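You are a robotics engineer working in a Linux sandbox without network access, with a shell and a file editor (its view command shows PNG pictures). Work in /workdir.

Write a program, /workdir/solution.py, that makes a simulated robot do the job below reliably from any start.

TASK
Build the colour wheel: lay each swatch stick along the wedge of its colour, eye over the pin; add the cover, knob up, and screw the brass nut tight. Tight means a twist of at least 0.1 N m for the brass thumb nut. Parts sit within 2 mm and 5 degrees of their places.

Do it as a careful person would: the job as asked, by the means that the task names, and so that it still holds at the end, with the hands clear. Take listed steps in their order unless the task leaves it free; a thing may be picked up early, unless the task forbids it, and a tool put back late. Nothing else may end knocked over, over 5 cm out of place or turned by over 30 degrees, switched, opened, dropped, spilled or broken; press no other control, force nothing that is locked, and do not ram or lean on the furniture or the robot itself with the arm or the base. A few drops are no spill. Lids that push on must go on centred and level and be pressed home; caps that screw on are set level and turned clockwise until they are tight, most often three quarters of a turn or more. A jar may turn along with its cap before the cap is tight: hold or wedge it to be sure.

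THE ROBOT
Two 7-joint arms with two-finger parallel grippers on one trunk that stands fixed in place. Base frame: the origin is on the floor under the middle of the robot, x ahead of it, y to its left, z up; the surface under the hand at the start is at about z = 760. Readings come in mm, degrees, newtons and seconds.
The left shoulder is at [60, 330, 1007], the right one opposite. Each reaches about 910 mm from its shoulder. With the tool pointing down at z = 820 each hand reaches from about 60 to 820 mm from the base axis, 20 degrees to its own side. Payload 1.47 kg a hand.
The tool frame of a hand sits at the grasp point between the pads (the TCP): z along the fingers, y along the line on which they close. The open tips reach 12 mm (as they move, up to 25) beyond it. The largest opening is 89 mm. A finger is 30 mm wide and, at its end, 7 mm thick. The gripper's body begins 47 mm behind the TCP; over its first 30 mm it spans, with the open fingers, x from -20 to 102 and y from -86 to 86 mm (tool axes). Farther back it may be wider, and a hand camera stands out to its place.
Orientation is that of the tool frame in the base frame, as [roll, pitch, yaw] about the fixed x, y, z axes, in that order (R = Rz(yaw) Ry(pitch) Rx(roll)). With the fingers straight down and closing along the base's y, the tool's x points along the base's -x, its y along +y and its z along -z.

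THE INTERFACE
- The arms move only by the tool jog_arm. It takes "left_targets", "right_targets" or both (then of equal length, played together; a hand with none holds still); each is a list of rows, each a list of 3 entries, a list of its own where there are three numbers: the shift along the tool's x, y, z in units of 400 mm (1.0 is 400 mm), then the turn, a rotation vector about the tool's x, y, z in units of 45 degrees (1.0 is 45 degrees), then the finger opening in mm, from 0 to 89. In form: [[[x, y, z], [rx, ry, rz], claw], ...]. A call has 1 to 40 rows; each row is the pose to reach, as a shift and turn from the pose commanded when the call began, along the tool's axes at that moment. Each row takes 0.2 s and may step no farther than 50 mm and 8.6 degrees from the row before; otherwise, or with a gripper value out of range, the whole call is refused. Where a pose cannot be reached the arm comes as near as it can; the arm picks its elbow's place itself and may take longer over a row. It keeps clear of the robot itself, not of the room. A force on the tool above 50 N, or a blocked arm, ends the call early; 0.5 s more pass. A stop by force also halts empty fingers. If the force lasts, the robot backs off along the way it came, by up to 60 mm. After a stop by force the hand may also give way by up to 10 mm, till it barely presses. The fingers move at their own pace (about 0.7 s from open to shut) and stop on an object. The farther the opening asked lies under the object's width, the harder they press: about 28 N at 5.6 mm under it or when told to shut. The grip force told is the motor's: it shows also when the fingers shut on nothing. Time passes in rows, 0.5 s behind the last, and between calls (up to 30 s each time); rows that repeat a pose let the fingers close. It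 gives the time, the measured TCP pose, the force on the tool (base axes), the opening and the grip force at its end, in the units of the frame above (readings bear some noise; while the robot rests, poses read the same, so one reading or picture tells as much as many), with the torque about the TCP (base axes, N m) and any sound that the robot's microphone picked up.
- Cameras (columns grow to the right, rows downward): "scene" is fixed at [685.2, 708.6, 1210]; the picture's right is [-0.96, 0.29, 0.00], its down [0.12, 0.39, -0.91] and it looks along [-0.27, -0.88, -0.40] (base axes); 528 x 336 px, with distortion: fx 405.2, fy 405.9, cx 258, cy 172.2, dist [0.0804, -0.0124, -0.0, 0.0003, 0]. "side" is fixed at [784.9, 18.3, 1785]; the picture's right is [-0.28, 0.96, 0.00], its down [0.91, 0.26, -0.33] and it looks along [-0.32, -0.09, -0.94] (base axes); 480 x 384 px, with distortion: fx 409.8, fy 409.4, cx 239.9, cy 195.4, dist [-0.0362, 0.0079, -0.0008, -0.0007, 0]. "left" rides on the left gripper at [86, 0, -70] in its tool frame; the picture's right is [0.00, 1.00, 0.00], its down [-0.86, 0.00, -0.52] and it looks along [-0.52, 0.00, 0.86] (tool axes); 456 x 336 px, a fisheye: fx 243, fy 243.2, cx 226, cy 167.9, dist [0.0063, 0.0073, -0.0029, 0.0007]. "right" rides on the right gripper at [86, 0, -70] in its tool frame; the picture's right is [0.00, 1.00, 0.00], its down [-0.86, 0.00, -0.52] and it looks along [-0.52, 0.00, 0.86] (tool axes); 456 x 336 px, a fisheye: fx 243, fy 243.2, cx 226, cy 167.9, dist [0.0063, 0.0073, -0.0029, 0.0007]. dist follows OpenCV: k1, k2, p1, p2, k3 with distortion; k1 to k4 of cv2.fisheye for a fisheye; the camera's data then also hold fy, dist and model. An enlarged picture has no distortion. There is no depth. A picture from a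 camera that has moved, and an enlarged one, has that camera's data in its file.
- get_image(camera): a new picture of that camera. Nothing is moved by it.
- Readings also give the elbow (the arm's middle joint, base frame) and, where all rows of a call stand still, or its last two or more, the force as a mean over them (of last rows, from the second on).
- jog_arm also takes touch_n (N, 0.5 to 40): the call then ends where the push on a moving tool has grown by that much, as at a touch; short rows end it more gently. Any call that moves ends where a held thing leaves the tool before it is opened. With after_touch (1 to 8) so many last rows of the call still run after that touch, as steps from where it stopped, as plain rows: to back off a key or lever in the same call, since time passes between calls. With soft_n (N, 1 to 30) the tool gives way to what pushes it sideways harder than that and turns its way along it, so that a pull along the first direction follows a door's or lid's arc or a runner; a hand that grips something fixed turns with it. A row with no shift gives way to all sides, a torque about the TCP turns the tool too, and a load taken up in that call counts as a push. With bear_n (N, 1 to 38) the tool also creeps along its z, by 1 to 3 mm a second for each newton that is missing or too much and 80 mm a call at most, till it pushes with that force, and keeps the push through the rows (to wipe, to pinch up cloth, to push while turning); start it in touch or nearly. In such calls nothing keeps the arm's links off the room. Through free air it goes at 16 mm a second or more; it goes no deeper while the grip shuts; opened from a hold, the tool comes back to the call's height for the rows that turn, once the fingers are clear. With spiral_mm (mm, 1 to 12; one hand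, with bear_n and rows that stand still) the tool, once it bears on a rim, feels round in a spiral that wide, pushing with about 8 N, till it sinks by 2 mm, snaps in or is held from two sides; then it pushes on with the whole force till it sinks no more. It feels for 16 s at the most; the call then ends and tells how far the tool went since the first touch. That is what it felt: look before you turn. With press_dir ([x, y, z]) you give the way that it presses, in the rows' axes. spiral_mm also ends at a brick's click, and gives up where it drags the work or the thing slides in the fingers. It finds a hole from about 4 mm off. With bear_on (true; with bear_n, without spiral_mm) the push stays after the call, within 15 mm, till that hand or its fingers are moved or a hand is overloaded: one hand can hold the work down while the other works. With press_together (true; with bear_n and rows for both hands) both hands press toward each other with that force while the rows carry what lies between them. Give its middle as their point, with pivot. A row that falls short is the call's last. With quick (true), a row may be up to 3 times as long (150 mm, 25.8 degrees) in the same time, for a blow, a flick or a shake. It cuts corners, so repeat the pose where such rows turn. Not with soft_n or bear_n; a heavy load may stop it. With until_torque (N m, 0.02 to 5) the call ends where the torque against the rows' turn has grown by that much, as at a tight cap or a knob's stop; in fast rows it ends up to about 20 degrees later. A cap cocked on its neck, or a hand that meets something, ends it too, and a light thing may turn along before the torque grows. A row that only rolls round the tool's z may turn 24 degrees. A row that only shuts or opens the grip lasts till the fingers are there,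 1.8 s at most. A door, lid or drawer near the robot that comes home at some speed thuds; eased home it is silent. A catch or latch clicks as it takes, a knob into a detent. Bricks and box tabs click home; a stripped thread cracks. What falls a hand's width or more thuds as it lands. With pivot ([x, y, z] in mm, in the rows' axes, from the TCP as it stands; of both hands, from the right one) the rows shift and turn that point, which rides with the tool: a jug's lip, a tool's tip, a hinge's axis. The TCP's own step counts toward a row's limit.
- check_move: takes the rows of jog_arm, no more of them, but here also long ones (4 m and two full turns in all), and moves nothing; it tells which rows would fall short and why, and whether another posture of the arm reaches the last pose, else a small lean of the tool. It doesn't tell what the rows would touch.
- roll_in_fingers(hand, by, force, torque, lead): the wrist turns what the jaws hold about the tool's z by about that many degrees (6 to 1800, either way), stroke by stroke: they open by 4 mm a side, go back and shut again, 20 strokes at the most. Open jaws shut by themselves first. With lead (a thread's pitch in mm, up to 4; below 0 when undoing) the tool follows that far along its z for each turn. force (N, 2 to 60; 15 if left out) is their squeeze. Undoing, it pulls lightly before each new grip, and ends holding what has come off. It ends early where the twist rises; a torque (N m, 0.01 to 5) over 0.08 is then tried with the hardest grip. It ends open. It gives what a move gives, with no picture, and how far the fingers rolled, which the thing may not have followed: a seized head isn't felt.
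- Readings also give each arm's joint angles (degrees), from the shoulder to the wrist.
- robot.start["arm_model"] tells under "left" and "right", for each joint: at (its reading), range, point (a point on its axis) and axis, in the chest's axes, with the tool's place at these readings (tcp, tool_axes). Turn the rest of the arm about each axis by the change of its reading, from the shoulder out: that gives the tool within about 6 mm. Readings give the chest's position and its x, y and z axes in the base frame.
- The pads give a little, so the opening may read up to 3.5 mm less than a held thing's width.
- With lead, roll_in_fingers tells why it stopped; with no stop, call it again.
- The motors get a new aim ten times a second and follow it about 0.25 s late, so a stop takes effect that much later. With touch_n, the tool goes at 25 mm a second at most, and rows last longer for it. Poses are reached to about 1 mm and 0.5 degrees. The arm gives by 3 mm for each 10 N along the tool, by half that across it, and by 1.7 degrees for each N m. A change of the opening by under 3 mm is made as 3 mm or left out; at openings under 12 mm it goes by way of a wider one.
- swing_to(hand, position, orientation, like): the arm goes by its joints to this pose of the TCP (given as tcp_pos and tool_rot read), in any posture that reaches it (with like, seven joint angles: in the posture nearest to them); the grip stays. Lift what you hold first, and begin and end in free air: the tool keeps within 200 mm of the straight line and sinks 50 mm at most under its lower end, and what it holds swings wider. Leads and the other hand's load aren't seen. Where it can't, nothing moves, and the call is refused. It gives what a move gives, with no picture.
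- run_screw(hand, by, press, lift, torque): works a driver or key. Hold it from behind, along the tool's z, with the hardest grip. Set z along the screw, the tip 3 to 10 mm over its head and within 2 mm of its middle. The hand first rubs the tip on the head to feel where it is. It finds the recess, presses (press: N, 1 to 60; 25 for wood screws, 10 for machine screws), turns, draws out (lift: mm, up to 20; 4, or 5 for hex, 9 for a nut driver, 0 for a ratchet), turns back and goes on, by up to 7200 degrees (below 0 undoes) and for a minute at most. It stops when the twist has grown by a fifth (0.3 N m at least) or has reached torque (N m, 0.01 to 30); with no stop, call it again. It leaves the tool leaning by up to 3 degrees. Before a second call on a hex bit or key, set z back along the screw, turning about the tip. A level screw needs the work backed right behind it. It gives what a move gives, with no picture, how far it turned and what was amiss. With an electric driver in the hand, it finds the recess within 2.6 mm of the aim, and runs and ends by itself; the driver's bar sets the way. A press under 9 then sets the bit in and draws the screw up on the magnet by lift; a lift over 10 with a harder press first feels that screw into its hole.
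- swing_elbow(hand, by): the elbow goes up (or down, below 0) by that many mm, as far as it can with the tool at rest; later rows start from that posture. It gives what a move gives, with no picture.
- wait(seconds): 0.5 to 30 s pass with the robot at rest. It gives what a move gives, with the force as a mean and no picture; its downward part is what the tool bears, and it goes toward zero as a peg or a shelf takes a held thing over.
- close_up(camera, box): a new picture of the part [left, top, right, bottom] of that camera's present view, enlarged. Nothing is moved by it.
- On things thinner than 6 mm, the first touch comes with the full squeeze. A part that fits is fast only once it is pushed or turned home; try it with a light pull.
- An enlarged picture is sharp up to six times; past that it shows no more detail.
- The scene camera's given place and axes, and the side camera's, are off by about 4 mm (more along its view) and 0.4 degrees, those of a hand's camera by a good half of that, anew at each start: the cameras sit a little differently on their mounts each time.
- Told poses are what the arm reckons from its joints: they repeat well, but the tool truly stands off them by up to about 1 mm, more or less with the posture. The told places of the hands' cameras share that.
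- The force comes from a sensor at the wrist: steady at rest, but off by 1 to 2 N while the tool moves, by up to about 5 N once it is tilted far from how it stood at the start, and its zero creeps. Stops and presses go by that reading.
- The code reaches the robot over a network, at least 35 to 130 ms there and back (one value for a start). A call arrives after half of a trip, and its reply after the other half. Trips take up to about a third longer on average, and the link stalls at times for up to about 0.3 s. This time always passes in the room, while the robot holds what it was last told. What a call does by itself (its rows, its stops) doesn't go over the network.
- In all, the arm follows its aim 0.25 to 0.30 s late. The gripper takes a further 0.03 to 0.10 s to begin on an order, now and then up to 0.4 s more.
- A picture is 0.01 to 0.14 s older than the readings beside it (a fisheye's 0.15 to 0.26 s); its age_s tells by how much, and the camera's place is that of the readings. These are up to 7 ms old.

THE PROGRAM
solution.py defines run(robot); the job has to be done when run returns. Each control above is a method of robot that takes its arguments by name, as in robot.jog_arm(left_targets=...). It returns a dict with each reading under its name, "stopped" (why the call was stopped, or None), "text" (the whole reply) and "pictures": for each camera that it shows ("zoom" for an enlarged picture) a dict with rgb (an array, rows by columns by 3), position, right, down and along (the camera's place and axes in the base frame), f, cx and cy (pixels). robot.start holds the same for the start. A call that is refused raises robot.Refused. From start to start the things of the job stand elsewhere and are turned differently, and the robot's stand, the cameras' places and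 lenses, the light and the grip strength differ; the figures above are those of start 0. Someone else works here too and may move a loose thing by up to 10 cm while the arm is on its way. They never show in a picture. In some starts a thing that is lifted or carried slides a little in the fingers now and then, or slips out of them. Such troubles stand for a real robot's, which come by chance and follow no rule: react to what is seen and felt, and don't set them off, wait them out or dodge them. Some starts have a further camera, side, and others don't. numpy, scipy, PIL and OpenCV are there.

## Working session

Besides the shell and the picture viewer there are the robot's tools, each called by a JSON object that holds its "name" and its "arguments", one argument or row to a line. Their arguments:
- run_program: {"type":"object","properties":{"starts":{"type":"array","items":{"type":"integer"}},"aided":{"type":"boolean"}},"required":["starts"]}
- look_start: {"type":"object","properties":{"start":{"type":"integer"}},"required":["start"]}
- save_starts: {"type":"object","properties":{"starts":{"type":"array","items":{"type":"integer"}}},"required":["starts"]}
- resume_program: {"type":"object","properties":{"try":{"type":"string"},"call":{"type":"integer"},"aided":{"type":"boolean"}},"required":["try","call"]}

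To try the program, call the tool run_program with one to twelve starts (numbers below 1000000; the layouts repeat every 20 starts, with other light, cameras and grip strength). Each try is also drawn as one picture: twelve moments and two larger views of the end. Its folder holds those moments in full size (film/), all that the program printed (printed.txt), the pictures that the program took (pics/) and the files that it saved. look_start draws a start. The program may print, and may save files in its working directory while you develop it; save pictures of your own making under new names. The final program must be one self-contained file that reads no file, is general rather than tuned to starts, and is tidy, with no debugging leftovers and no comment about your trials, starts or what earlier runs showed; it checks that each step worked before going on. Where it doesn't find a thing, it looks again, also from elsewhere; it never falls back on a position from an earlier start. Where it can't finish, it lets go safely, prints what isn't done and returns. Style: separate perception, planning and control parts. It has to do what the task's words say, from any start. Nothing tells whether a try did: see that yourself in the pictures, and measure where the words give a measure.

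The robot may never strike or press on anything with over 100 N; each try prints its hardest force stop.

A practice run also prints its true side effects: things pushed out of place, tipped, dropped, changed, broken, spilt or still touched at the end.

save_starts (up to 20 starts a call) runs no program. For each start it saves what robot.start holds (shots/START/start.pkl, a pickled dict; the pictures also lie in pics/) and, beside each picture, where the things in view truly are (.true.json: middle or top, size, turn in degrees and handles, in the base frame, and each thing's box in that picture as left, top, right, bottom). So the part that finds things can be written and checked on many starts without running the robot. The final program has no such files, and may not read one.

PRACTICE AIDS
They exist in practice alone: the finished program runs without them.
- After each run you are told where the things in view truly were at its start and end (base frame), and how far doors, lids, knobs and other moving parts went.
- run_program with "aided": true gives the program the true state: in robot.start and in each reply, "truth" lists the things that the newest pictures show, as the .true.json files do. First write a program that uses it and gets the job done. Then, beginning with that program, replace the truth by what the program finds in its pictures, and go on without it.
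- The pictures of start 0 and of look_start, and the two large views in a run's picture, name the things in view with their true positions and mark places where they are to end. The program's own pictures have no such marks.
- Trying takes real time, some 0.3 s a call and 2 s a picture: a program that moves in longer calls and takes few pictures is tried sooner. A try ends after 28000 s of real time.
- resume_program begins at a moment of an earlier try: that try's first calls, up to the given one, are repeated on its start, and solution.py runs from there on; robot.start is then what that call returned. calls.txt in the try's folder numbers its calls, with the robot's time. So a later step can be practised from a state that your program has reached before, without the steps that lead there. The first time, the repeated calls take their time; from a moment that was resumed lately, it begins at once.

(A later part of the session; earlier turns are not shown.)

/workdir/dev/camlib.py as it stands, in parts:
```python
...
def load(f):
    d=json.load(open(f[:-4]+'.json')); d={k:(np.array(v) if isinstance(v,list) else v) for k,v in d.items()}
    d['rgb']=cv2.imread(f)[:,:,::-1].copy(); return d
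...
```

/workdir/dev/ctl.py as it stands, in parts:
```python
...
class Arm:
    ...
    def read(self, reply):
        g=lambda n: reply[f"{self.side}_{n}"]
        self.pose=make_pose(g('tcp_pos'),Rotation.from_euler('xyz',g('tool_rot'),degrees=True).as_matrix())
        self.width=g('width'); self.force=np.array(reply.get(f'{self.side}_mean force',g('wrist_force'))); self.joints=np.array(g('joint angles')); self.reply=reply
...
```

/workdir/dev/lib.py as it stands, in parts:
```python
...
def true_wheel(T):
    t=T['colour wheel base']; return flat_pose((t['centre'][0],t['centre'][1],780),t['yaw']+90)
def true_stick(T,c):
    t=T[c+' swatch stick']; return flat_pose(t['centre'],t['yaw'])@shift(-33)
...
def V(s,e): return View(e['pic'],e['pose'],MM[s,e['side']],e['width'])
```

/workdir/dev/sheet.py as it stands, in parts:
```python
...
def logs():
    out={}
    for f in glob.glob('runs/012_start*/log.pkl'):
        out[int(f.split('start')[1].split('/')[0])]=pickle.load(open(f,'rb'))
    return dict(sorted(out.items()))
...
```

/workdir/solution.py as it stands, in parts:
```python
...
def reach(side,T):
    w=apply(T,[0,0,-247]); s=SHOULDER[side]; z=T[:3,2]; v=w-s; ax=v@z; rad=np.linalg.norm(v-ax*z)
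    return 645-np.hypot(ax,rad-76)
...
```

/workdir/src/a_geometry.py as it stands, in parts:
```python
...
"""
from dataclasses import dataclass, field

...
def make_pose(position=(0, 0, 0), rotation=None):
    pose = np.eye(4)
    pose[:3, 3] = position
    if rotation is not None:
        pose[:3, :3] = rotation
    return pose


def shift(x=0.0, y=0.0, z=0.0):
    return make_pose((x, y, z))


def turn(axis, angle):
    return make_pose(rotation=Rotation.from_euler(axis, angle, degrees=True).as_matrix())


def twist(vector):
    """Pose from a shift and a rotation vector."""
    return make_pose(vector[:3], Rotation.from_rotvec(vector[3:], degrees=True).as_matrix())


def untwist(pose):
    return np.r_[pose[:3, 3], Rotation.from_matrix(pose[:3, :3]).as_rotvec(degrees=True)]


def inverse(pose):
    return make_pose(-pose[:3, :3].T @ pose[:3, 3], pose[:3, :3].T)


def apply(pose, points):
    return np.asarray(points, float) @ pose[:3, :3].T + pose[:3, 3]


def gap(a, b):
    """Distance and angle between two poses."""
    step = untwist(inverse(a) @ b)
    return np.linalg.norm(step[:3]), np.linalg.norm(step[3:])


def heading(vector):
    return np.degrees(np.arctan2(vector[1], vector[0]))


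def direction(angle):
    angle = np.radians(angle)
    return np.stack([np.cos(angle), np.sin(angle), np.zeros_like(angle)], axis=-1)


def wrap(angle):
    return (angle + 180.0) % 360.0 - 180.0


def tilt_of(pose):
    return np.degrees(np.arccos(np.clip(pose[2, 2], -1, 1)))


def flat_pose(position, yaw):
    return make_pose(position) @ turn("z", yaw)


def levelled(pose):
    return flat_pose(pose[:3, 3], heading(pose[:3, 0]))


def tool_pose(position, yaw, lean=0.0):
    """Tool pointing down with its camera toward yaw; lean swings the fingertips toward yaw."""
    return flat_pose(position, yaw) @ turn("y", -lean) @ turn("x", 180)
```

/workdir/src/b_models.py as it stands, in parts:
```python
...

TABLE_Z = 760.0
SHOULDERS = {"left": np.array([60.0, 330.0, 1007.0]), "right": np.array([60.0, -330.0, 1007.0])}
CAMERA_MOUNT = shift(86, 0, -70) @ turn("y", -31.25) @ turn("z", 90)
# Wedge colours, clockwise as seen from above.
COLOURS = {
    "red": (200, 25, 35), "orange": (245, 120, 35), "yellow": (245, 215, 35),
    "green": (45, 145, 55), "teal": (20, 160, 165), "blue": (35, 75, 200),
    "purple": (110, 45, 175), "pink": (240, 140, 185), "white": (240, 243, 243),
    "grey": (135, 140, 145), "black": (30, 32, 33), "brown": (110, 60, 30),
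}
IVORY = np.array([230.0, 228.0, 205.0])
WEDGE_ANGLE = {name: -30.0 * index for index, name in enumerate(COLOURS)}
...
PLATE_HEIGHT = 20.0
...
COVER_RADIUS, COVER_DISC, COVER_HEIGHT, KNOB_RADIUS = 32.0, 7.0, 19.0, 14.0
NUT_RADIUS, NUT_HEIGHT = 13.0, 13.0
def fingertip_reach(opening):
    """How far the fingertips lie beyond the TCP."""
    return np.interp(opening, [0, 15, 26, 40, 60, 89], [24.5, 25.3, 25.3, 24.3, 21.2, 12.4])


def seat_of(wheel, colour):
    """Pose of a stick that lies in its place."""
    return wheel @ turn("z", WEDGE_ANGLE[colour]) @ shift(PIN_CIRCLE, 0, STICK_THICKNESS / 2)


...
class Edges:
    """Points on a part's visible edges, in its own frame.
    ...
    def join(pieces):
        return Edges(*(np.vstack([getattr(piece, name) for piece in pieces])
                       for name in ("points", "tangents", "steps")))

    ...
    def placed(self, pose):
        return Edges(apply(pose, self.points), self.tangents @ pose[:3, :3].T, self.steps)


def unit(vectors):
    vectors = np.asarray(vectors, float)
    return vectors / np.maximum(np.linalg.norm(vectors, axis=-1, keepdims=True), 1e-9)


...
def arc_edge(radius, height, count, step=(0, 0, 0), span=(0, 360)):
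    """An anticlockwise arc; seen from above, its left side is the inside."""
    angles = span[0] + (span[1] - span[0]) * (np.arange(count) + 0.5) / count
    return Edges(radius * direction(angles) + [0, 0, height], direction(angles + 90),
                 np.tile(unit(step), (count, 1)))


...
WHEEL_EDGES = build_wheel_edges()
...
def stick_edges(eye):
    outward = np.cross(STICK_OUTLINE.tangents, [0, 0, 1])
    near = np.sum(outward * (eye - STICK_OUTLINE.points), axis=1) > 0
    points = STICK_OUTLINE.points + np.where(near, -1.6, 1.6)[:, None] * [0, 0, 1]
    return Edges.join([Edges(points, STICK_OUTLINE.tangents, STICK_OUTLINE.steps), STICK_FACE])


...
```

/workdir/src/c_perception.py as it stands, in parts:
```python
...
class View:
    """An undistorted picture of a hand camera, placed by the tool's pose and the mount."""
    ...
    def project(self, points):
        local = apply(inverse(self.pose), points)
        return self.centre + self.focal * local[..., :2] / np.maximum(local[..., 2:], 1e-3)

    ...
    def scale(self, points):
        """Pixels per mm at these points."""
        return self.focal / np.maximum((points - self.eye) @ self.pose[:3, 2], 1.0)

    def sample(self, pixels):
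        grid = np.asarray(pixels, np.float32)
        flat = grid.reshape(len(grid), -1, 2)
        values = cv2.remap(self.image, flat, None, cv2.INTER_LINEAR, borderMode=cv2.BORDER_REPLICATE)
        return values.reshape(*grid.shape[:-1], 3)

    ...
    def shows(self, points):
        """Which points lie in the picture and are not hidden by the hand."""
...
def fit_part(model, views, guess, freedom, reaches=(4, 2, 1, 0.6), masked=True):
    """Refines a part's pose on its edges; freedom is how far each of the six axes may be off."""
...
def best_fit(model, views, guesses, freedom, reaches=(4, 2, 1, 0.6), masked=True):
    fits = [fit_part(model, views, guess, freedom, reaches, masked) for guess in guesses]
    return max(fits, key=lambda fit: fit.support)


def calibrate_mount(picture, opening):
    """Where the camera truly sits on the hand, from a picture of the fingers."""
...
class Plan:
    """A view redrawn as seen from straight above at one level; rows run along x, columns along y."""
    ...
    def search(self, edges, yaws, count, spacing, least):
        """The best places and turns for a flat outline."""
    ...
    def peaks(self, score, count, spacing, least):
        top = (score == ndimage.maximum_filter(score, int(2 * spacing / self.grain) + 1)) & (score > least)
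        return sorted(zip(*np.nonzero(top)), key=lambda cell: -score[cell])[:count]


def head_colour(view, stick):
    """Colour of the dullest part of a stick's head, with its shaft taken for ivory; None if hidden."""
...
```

View /workdir/tmp/a.png

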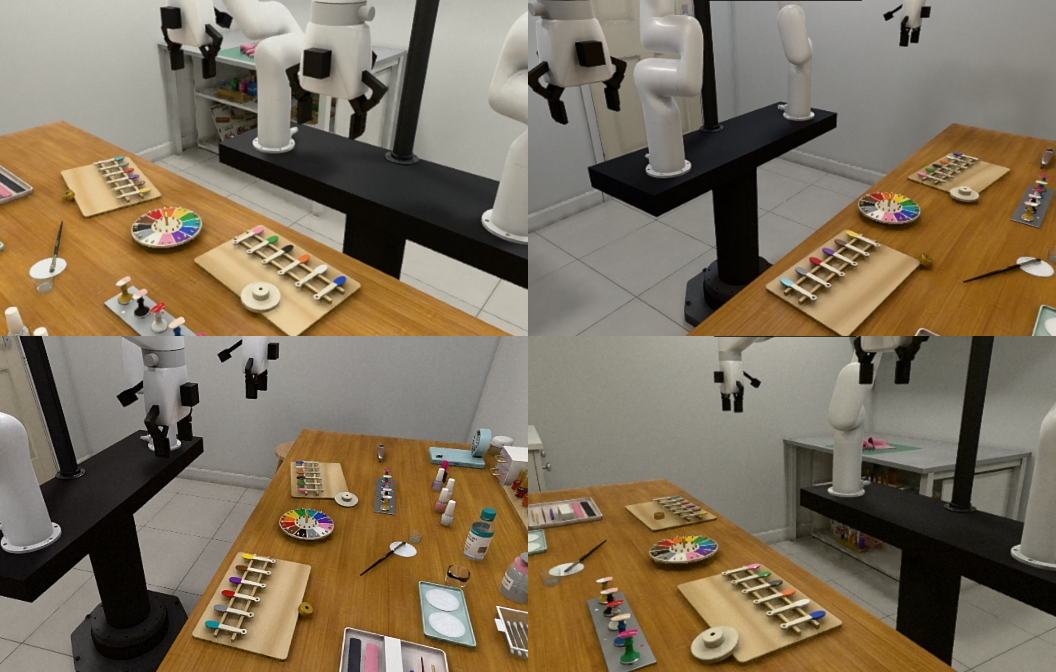

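```bash
cd /workdir; python - <<'E'
s=open('src/b_models.py').read()
a=s.index('COLOURS = {'); b=s.index('IVORY =')
s=s[:a]+'''COLOURS = {
    "red": (190, 12, 15), "orange": (226, 112, 12), "yellow": (231, 203, 25),
    "green": (22, 137, 33), "teal": (8, 148, 160), "blue": (18, 67, 181),
    "purple": (100, 30, 156), "pink": (232, 138, 179), "white": (231, 237, 234),
    "grey": (128, 133, 137), "black": (15, 13, 11), "brown": (103, 58, 12),
}
'''+s[b:]
s=s.replace("TABLE_Z = 760.0\n","TABLE_Z, BOARD_Z, RAIL_Z = 760.0, 768.0, 776.0\n")
s+='''

@dataclass(frozen=True)
class Kind:
    """What the program knows about a kind of loose part."""
    name: str
    edges: object
    middle: tuple
    radius: float
    width: float
    opening: float


STICK = Kind("stick", stick_edges, middle=(33, 0, 0), radius=39, width=15.0, opening=28)
COVER = Kind("cover", cover_edges, middle=(0, 0, 9.5), radius=33, width=27.5, opening=44)
NUT = Kind("nut", nut_edges, middle=(0, 0, 6.5), radius=15, width=25.5, opening=38)
'''
open('src/b_models.py','w').write(s)
E
cat >> src/c_perception.py <<'E'


def fit_wheel(view, guess):
    """The wheel's pose near a guess, its turn read from the colours; None if it is not there."""
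    rough = fit_part(wheel_edges, [view], guess, (6, 6, 1, 0.01, 0.01, 5), reaches=(8, 5, 3))
    spots = [radius * direction(side) for radius in (40, 46, 52) for side in (-10.5, 10.5)]
    seen = {}
    for index, angle in enumerate(WEDGE_ANGLE.values()):
        points = apply(rough.pose @ turn("z", angle), spots)
        points = points[view.shows(points)]
        if len(points) >= 2:
            seen[index] = np.median(view.sample(view.project(points)), axis=0)
    if len(seen) < 3:
        return None
    palette, found = np.array(list(COLOURS.values()), float), np.array(list(seen.values()))
    likeness = [np.sum(unit((found - found.mean(axis=0)).ravel()) * unit((known - known.mean(axis=0)).ravel()))
                for known in (palette[(np.array(list(seen)) + steps) % 12] for steps in range(12))]
    turned = rough.pose @ turn("z", 30 * np.argmax(likeness))
    fit = fit_part(wheel_edges, [view], turned, (3, 3, 3, 0.5, 0.5, 2), reaches=(2, 1, 0.6, 0.6))
    return fit if max(likeness) > 0.6 and fit.support > 0.45 and fit.count > 50 else None


def find_wheel(view):
    places = Plan(view, TABLE_Z + PLATE_HEIGHT).search(WHEEL_EDGES, range(0, 30, 3), 2, 30, 0.3)
    fits = [fit for fit in (fit_wheel(view, pose) for _, pose in places) if fit]
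    return max(fits, key=lambda fit: fit.support * fit.count, default=None)


def fit_stick(view, guess):
    """A loose stick's pose near a guess; None if it is not there."""
    middle = apply(guess, STICK.middle)
    sight = (middle - view.eye) / (middle[2] - view.eye[2])
    guesses = [shift(*(rise * sight)) @ guess @ shift(along) for rise in (0, -8, -16, 8) for along in (0, -3, 3)]
    fit = best_fit(stick_edges, [view], guesses, (5, 5, 4, 0.5, 2, 5), reaches=(4, 2, 1, 0.6, 0.6))
    return fit if fit.support > 0.55 and fit.count > 70 and is_ivory(view, fit.pose) else None


def is_ivory(view, stick):
    shaft = apply(stick, [(u, 0, 2) for u in np.arange(10.0, 42.0, 2.0)])
    red, green, blue = np.median(view.sample(view.project(shaft)), axis=0)
    return 0.66 * red < blue < 1.05 * red and 0.8 * red < green < 1.15 * red


def find_sticks(view):
    outline = stick_edges(np.array([33.0, 0, 1e4])).placed(shift(-33))
    found = []
    for _, pose in Plan(view, RAIL_Z - 2).search(outline, range(0, 360, 4), 30, 6, 0.58):
        if any(same_stick(pose @ shift(-33), other.pose) for other in found):
            continue
        fit = fit_stick(view, pose @ shift(-33))
        if fit and fit.support > 0.62:
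            found.append(fit)
    return found


def same_stick(first, second):
    along, across, _ = apply(inverse(second) @ first, STICK.middle) - STICK.middle
    return abs(along) < 45 and abs(across) < 9 and abs(first[:3, 0] @ second[:3, 0]) > 0.9


def name_sticks(shades, names):
    """Gives each stick one of the colour names, from the head colours seen of it.

    Glare only adds white light, so each stick is judged by its dullest sighting. Gives, for
    each name used, the stick's index and how much worse the next best naming of it would be.
    """
    glares = np.linspace(0, 1, 21) ** 2
    palette = (np.array([COLOURS[name] for name in names]) / 255) ** 2.2
    looks = 255 * (palette[:, None] + glares[None, :, None]) ** (1 / 2.2)
    dullest = np.array([min(seen, key=np.sum) for seen in shades])
    misfit = np.linalg.norm(dullest[:, None, None] - looks[None], axis=3) + 70 * np.sqrt(glares)
    cost = misfit.min(axis=2)
    pairs = linear_sum_assignment(cost)
    named = {}
    for stick, name in zip(*pairs):
        barred = cost.copy()
        barred[stick, name] = 1e3
        named[names[name]] = stick, barred[linear_sum_assignment(barred)].sum() - cost[pairs].sum()
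    return named


def is_seated(view, wheel, colour):
    """Whether a stick lies flat along this wedge with its eye round the pin."""
    seat = seat_of(wheel, colour)
    guesses = [seat, seat @ shift(z=7) @ turn("y", 9), seat @ shift(3), seat @ shift(-3), seat @ shift(z=6)]
    fit = best_fit(stick_edges, [view], guesses, (2, 2, 2, 0.5, 2, 3), reaches=(1.5, 1, 0.6, 0.6))
    eye, neck = apply(inverse(seat) @ fit.pose, [(0, 0, 0), (40, 0, 0)]) - [(0, 0, 0), (40, 0, 0)]
    return fit.support > 0.45 and np.hypot(*eye[:2]) < 1.5 and abs(neck[1]) < 1.5 and max(eye[2], neck[2]) < 3.5


def round_candidates(view, kind):
    """Places in a wide view that may be the middle of the cover or the nut, likeliest first."""
    if kind is COVER:
        places = Plan(view, BOARD_Z + COVER_DISC).search(arc_edge(31.7, 0, 72), [0], 3, 10, 0.6)
        return [(score, pose[:3, 3] + [0, 0, 2.5]) for score, pose in places]
    plan = Plan(view, BOARD_Z + NUT_HEIGHT - 2)
    rims = plan.likeness(Edges.join([arc_edge(12, 0, 36), arc_edge(3.6, 0, 24)]))
    level = np.log(plan.image + 8)
    hole = ndimage.gaussian_filter(level[..., 0], 2)
    face = ndimage.gaussian_filter(level[..., 0], 6)
    yellow = ndimage.gaussian_filter(level[..., 1] - level[..., 2], 6)
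    score = (rims + np.clip(face - hole, -0.5, 0.4)) * (yellow > 0.3)
    return [(score[cell], plan.points[cell] - [0, 0, 6.5]) for cell in plan.peaks(score, 4, 10, 0.55)]


def fit_round(views, kind, middle):
    """Pose of the cover or the nut near a place, lying flat or tipped; None if it is not there."""
    tip = 12 if kind is COVER else 27
    sight = (middle - views[0].eye) / (middle[2] - views[0].eye[2])
    tips = [np.eye(4)] + [turn("z", way) @ turn("y", tip) for way in range(0, 360, 45)]
    top = 0 if kind is COVER else NUT_HEIGHT / 2
    guesses = [shift(*(middle + rise * sight + [0, 0, top])) @ tipped @ shift(z=-kind.middle[2] - top)
               for rise in (0, -6) for tipped in tips]
    fit = best_fit(kind.edges, views, guesses, (6, 6, 5, 12, 12, 0.01), reaches=(5, 3, 2, 1, 0.6, 0.6))
    return fit if fit.support > 0.55 and has_dark_bore(views[0], kind, fit.pose) else None


def has_dark_bore(view, kind, pose):
    top = 2 * kind.middle[2]
    bore, face = (np.median(view.sample(view.project(apply(pose, arc_edge(radius, top, 16).points))), axis=0)
                  for radius in (2.0, 8.0))
    return bore.sum() < 0.8 * face.sum() and (face[2] < 0.62 * face[0]) == (kind is NUT)


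def fit_held(view, kind, held):
    """Pose of the part in the fingers, which may have slid or swung since it lay at held."""
    tip = fingertip_reach(view.opening) - 4
    guesses = [view.tool @ shift(along, 0, tip + down) @ turn("y", swing) @ shift(z=-tip) @ held
               for along, down in ((0, 0), (3, 0), (-3, 0), (6, 0), (-6, 0), (0, 3))
               for swing in (0, -7, 7, -15, 15, -25)]
    fits = [fit_part(kind.edges, [view], guess, (3, 2, 3, 2, 6, 3 if kind is STICK else 0.01),
                     reaches=(2, 1, 0.6, 0.6)) for guess in guesses]
    fit = max(fits, key=lambda fit: fit.support - 0.004 * sum(gap(fit.pose, guesses[0])))
    return fit if fit.support > 0.45 and fit.count > 25 else None


class TableMap:
    """Where the table top is bare, from wide views."""
    ORIGIN, GRAIN, SHAPE = np.array([340.0, -800.0]), 2.0, (330, 720)

    def __init__(self, views):
        self.cells = self.ORIGIN + self.GRAIN * np.dstack(np.indices(self.SHAPE))
        self.bare = np.zeros(self.SHAPE, bool)
        for view in views:
            bare = np.ones(self.SHAPE, bool)
            wood = np.median(unit(view.image.reshape(-1, 3) + 4), axis=0)
            for height in (TABLE_Z, BOARD_Z):
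                points = np.dstack([self.cells, np.full(self.SHAPE, height)])
                tints = unit(cv2.blur(view.sample(view.project(points)), (2, 2)) + 4)
                bare &= view.shows(points) & (np.linalg.norm(tints - wood, axis=2) < 0.1)
            self.bare |= bare
        self.bare = ndimage.median_filter(self.bare, 3)

    def room(self, vacated=()):
        """A function that tells how far points are from anything, once the given discs are empty."""
        bare = self.bare.copy()
        for centre, radius in vacated:
            bare |= np.linalg.norm(self.cells - centre[:2], axis=2) < radius
        distance = ndimage.distance_transform_edt(bare) * self.GRAIN

        def room_at(points):
            cells = np.round((np.asarray(points)[..., :2] - self.ORIGIN) / self.GRAIN).astype(int)
            cells = np.clip(cells, 0, np.array(self.SHAPE) - 1)
            return distance[cells[..., 0], cells[..., 1]]
        return room_at
E
cat > dev/t12.py <<'E'
exec(open('dev/lib.py').read())
import time
LL=logs(); ims=[]
for s,L in LL.items():
    T=L[-1]['T']; vs=[]; st=[]; out=[]; t0=time.time(); nc=[]; cc=[]
    for e in L:
        if e['tag']!='tile': continue
        TT={t['name']:t for t in e['truth']}; v=V(s,e); vs.append(v)
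        w=find_wheel(v)
        if w: out.append('W%.2f/%d %.1f %.1f'%(w.support,w.count,*gap(w.pose,true_wheel(TT))))
        for f in find_sticks(v):
            h=head_colour(v,f.pose)
            if h is None: continue
            m=[x for x in st if same_stick(f.pose,x[0].pose)]
            if m: m[0][1].append(h)
            else: st.append((f,[h]))
        nc+=[(round(float(sc),2),int(np.linalg.norm(p-T['brass thumb nut']['centre']))) for sc,p in round_candidates(v,NUT)]
        cc+=[(round(float(sc),2),int(np.linalg.norm(p-T['round hub cover']['centre']))) for sc,p in round_candidates(v,COVER)]
    nm=name_sticks([x[1] for x in st],list(COLOURS))
    errs=np.array([np.r_[untwist(inverse(true_stick(T,c))@st[i][0].pose),m,st[i][0].support] for c,(i,m) in nm.items()])
    print(s,len(st),'maxerr',abs(errs[:,:6]).max(0).round(1),'minmargin,sup',errs[:,6:].min(0),out,round(time.time()-t0))
    print('    nut',sorted(nc)[::-1][:5],'cover',sorted(cc)[::-1][:3])
    ims.append(TableMap(vs).bare[::-1,::-1]*255)
cv2.imwrite('tmp/a.png',np.vstack([np.hstack(ims[i:i+2]) for i in (0,2,4)]).astype(np.uint8))
E
python dev/t12.py
```

```text
1 19 maxerr [ 4.8 15.  19.9  0.   0.5  0.9] minmargin,sup [0.34 0.82] ['W0.73/286 3.1 0.7', 'W0.74/100 1.8 0.2', 'W0.74/286 3.1 0.5'] 24
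    nut [(1.35, 3), (1.09, 568), (1.06, 3), (0.84, 395), (0.83, 492)] cover [(0.98, 2), (0.98, 1), (0.64, 543)]
2 14 maxerr [ 4.2  6.5 11.7  0.   0.6  1. ] minmargin,sup [0.7  0.81] ['W0.85/255 1.9 0.1', 'W0.71/143 0.8 0.8', 'W0.71/286 3.1 0.2'] 21
    nut [(1.37, 2), (1.03, 3), (1.02, 597), (1.0, 459), (0.81, 503)] cover [(0.97, 1), (0.96, 2), (0.66, 358)]
3 13 maxerr [ 2.5  6.7 12.3  0.   0.4  0.6] minmargin,sup [20.53  0.84] ['W0.91/286 2.8 0.1', 'W0.71/286 3.4 0.6'] 22
    nut [(1.38, 1), (0.92, 721), (0.87, 714), (0.84, 670), (0.81, 632)] cover [(0.98, 2), (0.8, 4), (0.62, 364)]
4 13 maxerr [ 3.4 12.7 19.9  0.   0.5  0.9] minmargin,sup [24.93  0.82] ['W0.76/190 1.8 0.5', 'W0.74/136 2.3 0.0', 'W0.66/286 2.2 0.3'] 21
    nut [(1.03, 3), (0.84, 413), (0.67, 557), (0.67, 209), (0.66, 350)] cover [(0.99, 1), (0.99, 0), (0.66, 213)]
5 13 maxerr [ 2.2  7.9 11.9  0.   0.4  1.1] minmargin,sup [0.46 0.83] ['W0.91/286 1.4 0.3', 'W0.70/286 2.6 0.9'] 23
    nut [(1.38, 5), (0.92, 746), (0.91, 741), (0.87, 624), (0.82, 617)] cover [(0.95, 2), (0.94, 2), (0.73, 260)]
8 13 maxerr [ 0.9  5.2 12.1  0.   0.4  0.9] minmargin,sup [10.52  0.82] ['W0.71/286 2.9 0.4', 'W0.83/286 2.9 0.7'] 26
    nut [(1.37, 4), (0.99, 3), (0.91, 470), (0.87, 465), (0.84, 363)] cover [(0.94, 3), (0.92, 7), (0.65, 313)]
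9 13 maxerr [ 2.7  6.4 12.7  0.   0.3  1. ] minmargin,sup [36.85  0.82] ['W0.86/286 3.2 0.1', 'W0.91/286 3.3 0.3'] 24
    nut [(1.2, 4), (1.1, 4), (0.95, 635), (0.79, 631), (0.77, 550)] cover [(0.99, 3), (0.71, 184), (0.68, 187)]
10 12 maxerr [ 2.   5.  11.9  0.   0.3  1.1] minmargin,sup [146.35   0.84] ['W0.66/286 2.5 0.9', 'W0.85/286 3.1 0.1'] 23
    nut [(1.39, 7), (1.38, 6), (0.96, 570), (0.9, 541), (0.88, 506)] cover [(0.96, 3), (0.91, 7), (0.62, 222)]
13 13 maxerr [ 2.9  9.9 11.3  0.   0.5  1.9] minmargin,sup [2.03 0.78] ['W0.86/286 2.4 0.1', 'W0.80/286 2.4 0.2'] 26
    nut [(1.38, 1), (1.38, 1), (0.85, 562), (0.84, 420), (0.82, 532)] cover [(0.98, 1), (0.97, 1), (0.68, 182)]
15 15 maxerr [ 3.1  4.8 11.7  0.   0.6  1. ] minmargin,sup [8.97 0.89] ['W0.79/286 2.8 0.6', 'W0.74/286 3.6 1.0'] 30
    nut [(1.21, 4), (1.21, 4), (1.04, 413), (1.02, 530), (0.84, 492)] cover [(0.99, 3), (0.98, 3), (0.78, 1)]
18 12 maxerr [ 2.   7.7 12.2  0.   0.3  0.8] minmargin,sup [121.84   0.8 ] ['W0.84/286 1.9 0.1', 'W0.86/286 3.5 0.1'] 26
    nut [(1.05, 1), (0.96, 458), (0.94, 591), (0.88, 584), (0.86, 468)] cover [(0.99, 1), (0.99, 0), (0.73, 284)]
19 12 maxerr [ 3.1 10.3 12.4  0.   0.3  0.9] minmargin,sup [150.75   0.82] ['W0.76/286 3.1 0.3', 'W0.89/286 2.6 0.3'] 24
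    nut [(1.38, 3), (1.38, 2), (0.94, 586), (0.85, 498), (0.84, 463)] cover [(0.94, 2), (0.65, 336), (0.65, 331)]
```

View /workdir/tmp/a.png

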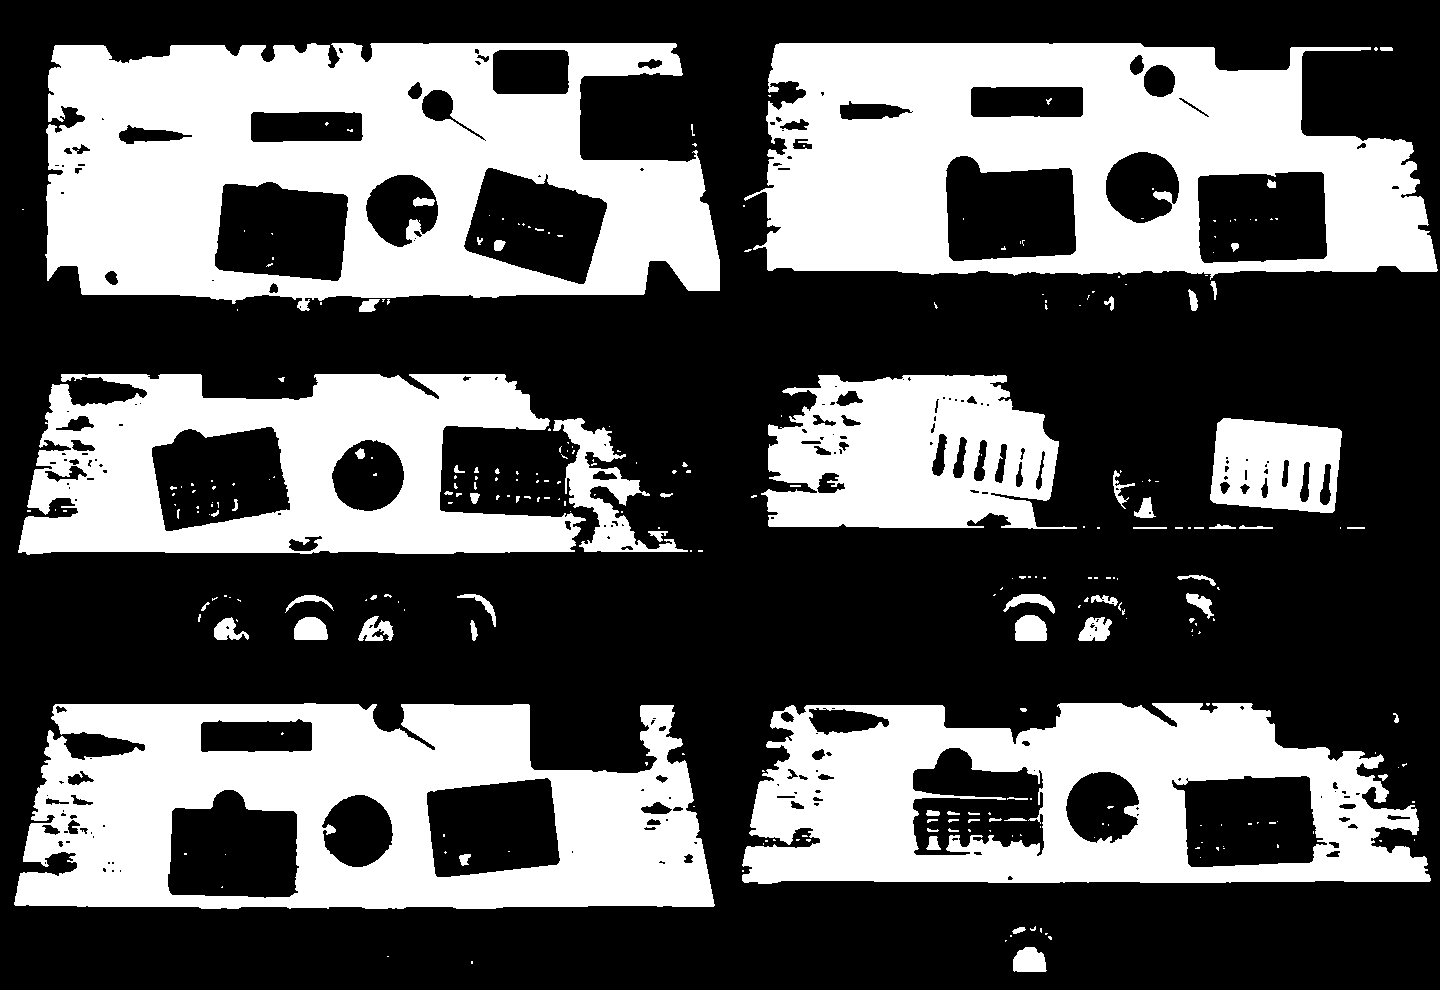

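```bash
cd /workdir; python - <<'E'
s=open('src/c_perception.py').read()
s=s.replace('''            wood = np.median(unit(view.image.reshape(-1, 3) + 4), axis=0)
''','''            colours = view.image.reshape(-1, 3)
            warm = (colours[:, 2] < 0.6 * colours[:, 0]) & (colours[:, 0] > 60)
            if not warm.any():
                continue
            wood = np.median(unit(colours[warm] + 4), axis=0)
''').replace("axis=2) < 0.1)","axis=2) < 0.11)")
s=s.replace('''    def sample(self, pixels):''','''    def is_close(self, point):
        """Whether a thing at this point shows large enough to tell its height from its size."""
        return self.scale(point) > 1.4

    def sample(self, pixels):''')
s=s.replace('''    fit = fit_part(wheel_edges, [view], turned, (3, 3, 3, 0.5, 0.5, 2), reaches=(2, 1, 0.6, 0.6))
''','''    freedom = (3, 3, 3, 0.5, 0.5, 2) if view.is_close(guess[:3, 3]) else (3, 3, 0.01, 0.01, 0.01, 2)
    fit = fit_part(wheel_edges, [view], turned, freedom, reaches=(2, 1, 0.6, 0.6))
''')
a=s.index('    sight = (middle - view.eye)'); b=s.index('    return fit if fit.support > 0.55 and fit.count > 70')
s=s[:a]+'''    sight = (middle - view.eye) / (middle[2] - view.eye[2])
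    if view.is_close(middle):
        guesses = [shift(*(rise * sight)) @ guess @ shift(along) for rise in (0, -8, -16, 8) for along in (0, -3, 3)]
        fit = best_fit(stick_edges, [view], guesses, (5, 5, 4, 0.5, 2, 5), reaches=(4, 2, 1, 0.6, 0.6))
    else:
        fit = fit_part(stick_edges, [view], guess, (5, 5, 0.01, 0.01, 0.01, 5), reaches=(3, 2, 1))
'''+s[b:]
open('src/c_perception.py','w').write(s)
E
python dev/t12.py | grep -v nut
```

```text
1 13 maxerr [2.7 2.9 4.  0.  0.  1.7] minmargin,sup [35.32  0.76] ['W0.71/286 2.4 0.4', 'W0.73/100 1.8 0.2', 'W0.71/286 1.5 0.5'] 21
2 12 maxerr [3.  2.6 4.  0.  0.  0.9] minmargin,sup [138.05   0.81] ['W0.85/254 1.3 0.0', 'W0.70/143 0.9 0.8', 'W0.68/286 1.8 0.2'] 21
3 13 maxerr [1.7 4.4 4.  0.  0.  1.1] minmargin,sup [14.6  0.8] ['W0.90/286 2.3 0.1', 'W0.67/286 0.3 0.0'] 21
4 12 maxerr [1.4 2.3 4.  0.  0.  0.5] minmargin,sup [26.95  0.77] ['W0.75/190 1.2 0.4', 'W0.73/136 1.9 0.0', 'W0.64/286 1.2 0.3'] 20
5 12 maxerr [1.2 4.7 4.  0.  0.  1. ] minmargin,sup [150.61   0.81] ['W0.90/286 0.6 0.3', 'W0.68/286 0.8 0.9'] 17
8 12 maxerr [1.  3.3 4.  0.  0.  1.7] minmargin,sup [147.07   0.78] ['W0.68/286 1.8 0.4', 'W0.81/286 0.8 0.7'] 18
9 12 maxerr [2.7 2.6 4.  0.  0.  1.1] minmargin,sup [132.9    0.78] ['W0.84/286 2.3 0.0', 'W0.91/286 3.1 0.3'] 19
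10 12 maxerr [1.3 3.2 4.  0.  0.  1. ] minmargin,sup [146.35   0.81] ['W0.64/286 0.5 0.8', 'W0.82/286 1.0 0.0'] 16
13 12 maxerr [1.8 5.2 4.  0.  0.  1.5] minmargin,sup [160.27   0.78] ['W0.85/286 1.3 0.1', 'W0.78/286 0.9 0.1'] 21
15 12 maxerr [0.7 3.2 4.  0.  0.  0.9] minmargin,sup [134.7    0.89] ['W0.77/286 2.2 0.3', 'W0.71/286 2.8 0.6'] 21
18 12 maxerr [2.  4.3 4.  0.  0.  1.2] minmargin,sup [124.48   0.79] ['W0.84/286 1.0 0.1', 'W0.83/286 2.0 0.0'] 19
19 12 maxerr [2.8 5.5 4.  0.  0.  0.9] minmargin,sup [150.63   0.81] ['W0.74/286 2.0 0.3', 'W0.89/286 2.2 0.2'] 19
```

View /workdir/tmp/a.png

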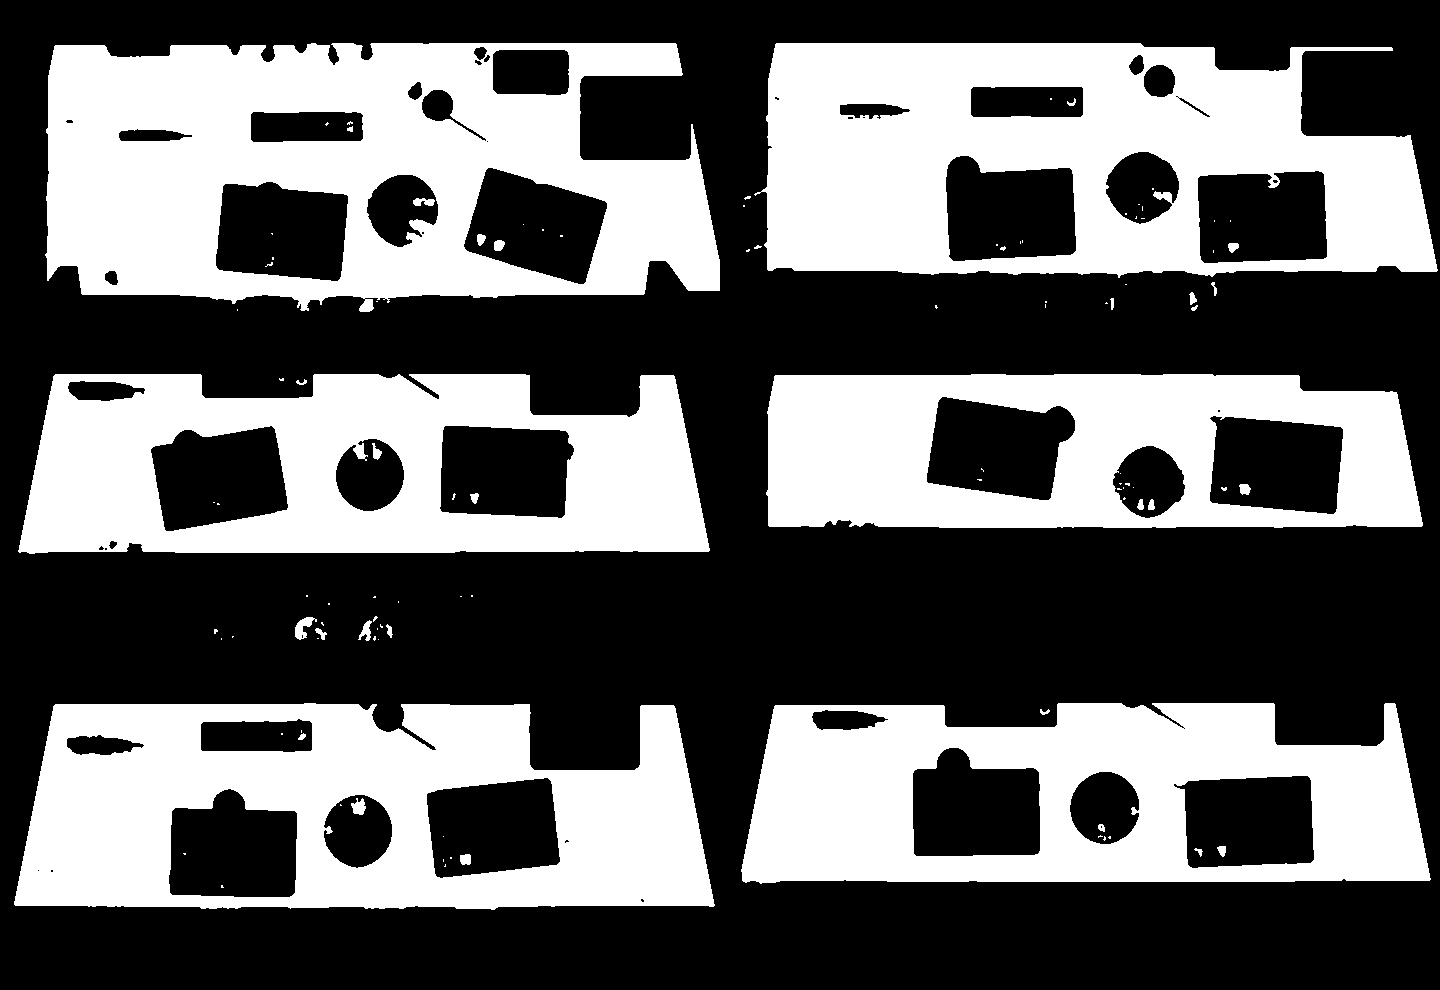

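```bash
cd /workdir; sed -i 's/Plan(view, RAIL_Z - 2).search/Plan(view, RAIL_Z + 2).search/' src/c_perception.py
cat > src/d_planning.py <<'E'


# ======================================================================================
# Planning
# ======================================================================================

SIDES = ("right", "left")
CARRY_Z = 827.0


@dataclass
class Transfer:
    """A way to move a part: the hand, its pose in the part's frame, and where the part goes."""
    side: str
    grasp: np.ndarray
    target: np.ndarray
    cost: float


def outward(side, point):
    return heading(np.asarray(point)[:3] - SHOULDERS[side])


def roll_of(side, tool):
    """How far the hand's camera is turned from pointing away from the shoulder."""
    wrist = apply(tool, (0, 0, -247))
    return wrap(heading(tool[:3, 1]) + 90 - outward(side, wrist))


def slack_of(side, tool):
    """How far the arm is from being fully stretched."""
    wrist = apply(tool, (0, 0, -247)) - SHOULDERS[side]
    along = wrist @ tool[:3, 2]
    return 645 - np.hypot(along, np.linalg.norm(wrist - along * tool[:3, 2]) - 76)


def in_reach(side, tool, roll=105, slack=8):
    return (abs(roll_of(side, tool)) <= roll
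            and min(slack_of(side, tool), slack_of(side, shift(z=55) @ tool)) >= slack)


def finger_corners(tool, opening):
    tip = fingertip_reach(opening)
    return apply(tool, [(x, y, tip) for x in (-15, 15) for y in (-opening / 2 - 7.5, opening / 2 + 7.5)])


def raised_to(tool, height):
    """The tool pose lifted, where needed, till its fingertips are at this height."""
    return shift(z=max(0.0, height - finger_corners(tool, 28)[:, 2].min())) @ tool


def viewing_pose(side, point, height, lean=20.0, aside=0.0):
    """Tool pose with the camera over a point, or as nearly over it as the arm reaches."""
    yaw = outward(side, point)
    for back in range(0, 400, 10):
        tool = tool_pose((0, 0, 0), yaw, min(lean + back / 4, max(lean, 32)))
        eye = np.asarray(point) + [0, 0, height] - back * direction(yaw) + aside * direction(yaw + 90)
        tool[:3, 3] = eye - tool[:3, :3] @ CAMERA_MOUNT[:3, 3]
        if slack_of(side, tool) > 12:
            break
    return tool


def survey_pose(x, y, height=1180.0):
    tool = tool_pose((0, 0, 0), 0, 15)
    return shift(*((x, y, height) - tool[:3, :3] @ CAMERA_MOUNT[:3, 3])) @ tool


def parking_pose(side):
    position = (400, 520 if side == "left" else -560, 1040)
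    return tool_pose(position, outward(side, position), 5)


def nearest_side(point):
    return min(SIDES, key=lambda side: np.linalg.norm((SHOULDERS[side] - point[:3])[:2]))


def pinch(tip, yaw, lean, width):
    """Tool pose with the middle of its fingertips at a point, once they are shut on this width."""
    return tool_pose(tip, yaw, lean) @ shift(z=-fingertip_reach(width))


def round_grasp(height, yaw, lean, width):
    """Grasp of an upright round thing whose axis crosses the fingertips' edge at this height.

    A leaning hand takes it nearer to the fingers' low corner, which then dips less.
    """
    offset = min(9.0, 0.4 * lean)
    tip = flat_pose((0, 0, height), yaw) @ turn("y", -lean) @ shift(offset)
    return pinch(tip[:3, 3], yaw, lean, width)


def lies_on_flat(stick):
    """Whether a stick's head rests on the table or a board, with no room under it."""
    return apply(stick, (58, 0, 0))[2] < RAIL_Z - 1.5


def stick_grasps(stick):
    """Grasps of a stick's head with the camera over its eye, and their costs."""
    if lies_on_flat(stick):
        options = [(0, 61.0), (6, 54.0), (12, 50.0), (18, 48.0)]
        return [(pinch((along, 0, -1.7 + 15 * np.sin(np.radians(lean))), 180, lean, STICK.width), 6.0 * lean)
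                for lean, along in options]
    return [(pinch((55.5, 0, -2.0), 180, 15, STICK.width), 0.0),
            (pinch((55.5, 0, -1.5), 180, 22, STICK.width), 60.0)]


def stick_transfers(stick, seat):
    """All ways to bring a stick to its seat."""
    return [Transfer(side, grasp, seat, cost + abs(roll_of(side, seat @ grasp)) / 2)
            for grasp, cost in stick_grasps(stick) for side in SIDES
            if in_reach(side, stick @ grasp, roll=150) and in_reach(side, seat @ grasp, roll=100)]


def next_stick(wheel, sticks, busy_side):
    """The colour to lay next and how; None if no wedge of these sticks is within reach."""
    options = [(colour, transfer) for colour, stick in sticks.items()
               for transfer in stick_transfers(stick, seat_of(wheel, colour))]
    return min(options, key=lambda option: option[1].cost + 200 * (option[1].side != busy_side), default=None)


def best_wheel_turn(wheel, sticks):
    """The turn of the wheel that brings most wedges of these sticks within easy reach, if any."""
    def worth(angle):
        total = 0.0
        for colour, stick in sticks.items():
            costs = [min((transfer.cost for transfer in
                          stick_transfers(stick, seat_of(wheel @ turn("z", angle + error), colour))), default=np.inf)
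                     for error in (-4, 4)]
            total += max(0.0, 1 - max(costs) / 400)
        return total

    worths = {angle: worth(angle) for angle in range(-170, 181, 10)}
    angle = max(worths, key=lambda angle: worths[angle] - abs(angle) / 1500)
    return angle if worths[angle] > 0 else None


def screwing_sides(wheel, slack=8):
    """The hands that can stand upright over the post."""
    top = apply(wheel, (0, 0, 50))
    return [side for side in SIDES if slack_of(side, tool_pose(top, 0)) >= slack]


def wheel_suits(wheel, sticks, margin=0.0):
    """Whether the nut can be screwed here and each stick laid, with its wedge turned to the hand."""
    def can_lay(side, stick):
        facing = flat_pose(wheel[:3, 3], outward(side, wheel[:3, 3]) + 180) @ shift(PIN_CIRCLE, 0, 2)
        return any(in_reach(side, stick @ grasp, roll=150) and in_reach(side, facing @ grasp, slack=20 + margin)
                   for grasp, _ in stick_grasps(stick))

    return bool(screwing_sides(wheel, 8 + margin)) and all(
        any(can_lay(side, stick) for side in SIDES) for stick in sticks if can_pick(stick))


def can_pick(stick):
    return any(in_reach(side, stick @ grasp, roll=150) for grasp, _ in stick_grasps(stick) for side in SIDES)


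def free_wheel_place(wheel, room_at, suits):
    """The nearest place on the bare table that suits and that the wheel can be slid to, if any."""
    steps = np.array([(x, y, 0) for x in range(-180, 181, 5) for y in range(-180, 181, 5)], float)
    paths = wheel[:3, 3] + steps[:, None] * np.linspace(0, 1, 12)[:, None]
    room = room_at(paths)
    steps = steps[(room.min(axis=1) >= WHEEL_RADIUS + 1) & (room[:, -1] >= WHEEL_RADIUS + 3)]
    costs = np.linalg.norm(steps, axis=1) - np.minimum(room_at(wheel[:3, 3] + steps), 90)
    return next((shift(*step) @ wheel for step in steps[np.argsort(costs)] if suits(shift(*step) @ wheel)), None)


def wheel_transfer(wheel, target, lowest, width):
    """How to take the wheel by its post, with the fingers above the given height over its plate."""
    angle = wrap(heading(target[:3, 0]) - heading(wheel[:3, 0]))
    for lean in range(0, 41, 5):
        for side in sorted(SIDES, key=lambda side: side != nearest_side(wheel[:3, 3])):
            yaw = outward(side, wheel[:3, 3]) - angle / 2 - heading(wheel[:3, 0])
            grasp = round_grasp(lowest + (15 - min(9.0, 0.4 * lean)) * np.sin(np.radians(lean)), yaw, lean, width)
            if all(in_reach(side, pose @ grasp, slack=4) for pose in (wheel, target)):
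                return Transfer(side, grasp, target, lean)
    return None


def round_transfers(kind, part, seat, room_at):
    """Ways to set the cover or the nut on the post, the best first."""
    options = []
    on_table = tilt_of(part) < 6 and part[2, 3] < BOARD_Z - 4
    for side, yaw, lean in itertools.product(SIDES, range(0, 360, 10), range(0, 46, 5)):
        dip = (15 - min(9.0, 0.4 * lean)) * np.sin(np.radians(lean))
        for height in [COVER_DISC + 1.2 + dip] if kind is COVER else np.arange(2.0, 7.6):
            grasp = round_grasp(height, yaw, lean, kind.width)
            corners = finger_corners(part @ grasp, kind.opening)
            floor = TABLE_Z if on_table and kind is NUT and has_room(corners, room_at) else BOARD_Z
            if kind is COVER or corners[:, 2].min() >= floor + 1:
                break
        else:
            continue
        tool = part @ grasp
        if tool[2, 0] < -0.1 or abs(tool[2, 1]) > 0.3 or not in_reach(side, tool):
            continue
        target = seat @ turn("z", outward(side, seat[:3, 3]) - heading(seat[:3, 0]) - yaw)
        if in_reach(side, shift(z=20) @ target @ grasp):
            cost = lean + 3 * height + abs(roll_of(side, tool)) / 8 + 40 * abs(tool[2, 1])
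            options.append(Transfer(side, grasp, target, cost))
    return sorted(options, key=lambda option: option.cost)


def has_room(corners, room_at):
    """Whether the table is bare under both fingers."""
    shares = np.linspace(0, 1, 7)[:, None]
    return all(room_at(corners[k] + shares * (corners[k + 2] - corners[k])).min() >= 4 for k in (0, 1))


def upright_on(seat, part):
    """The part's pose on a seat's axis, reached with the least turning."""
    return seat @ turn("z", heading((inverse(seat) @ part)[:3, 0]))


def path_through(poses, pace, swing):
    """Poses in even steps of at most pace mm and swing degrees, from the first on through the rest."""
    path = []
    for start, end in zip(poses, poses[1:]):
        step = untwist(inverse(start) @ end)
        count = int(max(1, np.ceil(np.linalg.norm(step[:3]) / pace), np.ceil(np.linalg.norm(step[3:]) / swing)))
        path += [start @ twist(step * k / count) for k in range(1, count + 1)]
    return path


def route(side, start, target, height):
    """Waypoints up to a safe height, across without winding up the wrist, and down to the target."""
    first, last = raised_to(start, height), raised_to(target, height)
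    if abs(roll_of(side, last) - roll_of(side, first)) < 130:
        return [first, last, target]
    middle = (first[:3, 3] + last[:3, 3]) / 2
    return [first, raised_to(tool_pose(middle, outward(side, middle), 15), height), last, target]
E
cat > src/e_control.py <<'E'


# ======================================================================================
# Control
# ======================================================================================

class Setback(Exception):
    """A step went wrong; a fresh look at the table may show how to go on."""


class Arm:
    """One arm with its gripper and its camera."""
    CANONICAL_JOINTS = [0, 10, 0, 100, 0, 70, 0]

    def __init__(self, robot, side):
        self.robot, self.side = robot, side
        self.lens = robot.start["pictures"][side]
        self.mount = CAMERA_MOUNT
        self.opening = 89.0
        self.read(robot.start)

    def read(self, reply):
        def reading(name):
            return np.array(reply[f"{self.side}_{name}"], float)

        rotation = Rotation.from_euler("xyz", reading("tool_rot"), degrees=True).as_matrix()
        self.pose = make_pose(reading("tcp_pos"), rotation)
        self.width, self.force, self.torque = float(reading("width")), reading("wrist_force"), reading("ft_torque")
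        return reply

    def rows(self, poses):
        steps = (untwist(inverse(self.pose) @ pose) for pose in poses)
        return {f"{self.side}_targets": [[(step[:3] / 400).tolist(), (step[3:] / 45).tolist(), self.opening]
                                         for step in steps]}

    def move(self, *targets, opening=None, pace=40.0, swing=7.5, rest=2, **options):
        """Goes through the targets in straight lines; gives why the move was cut short, or None."""
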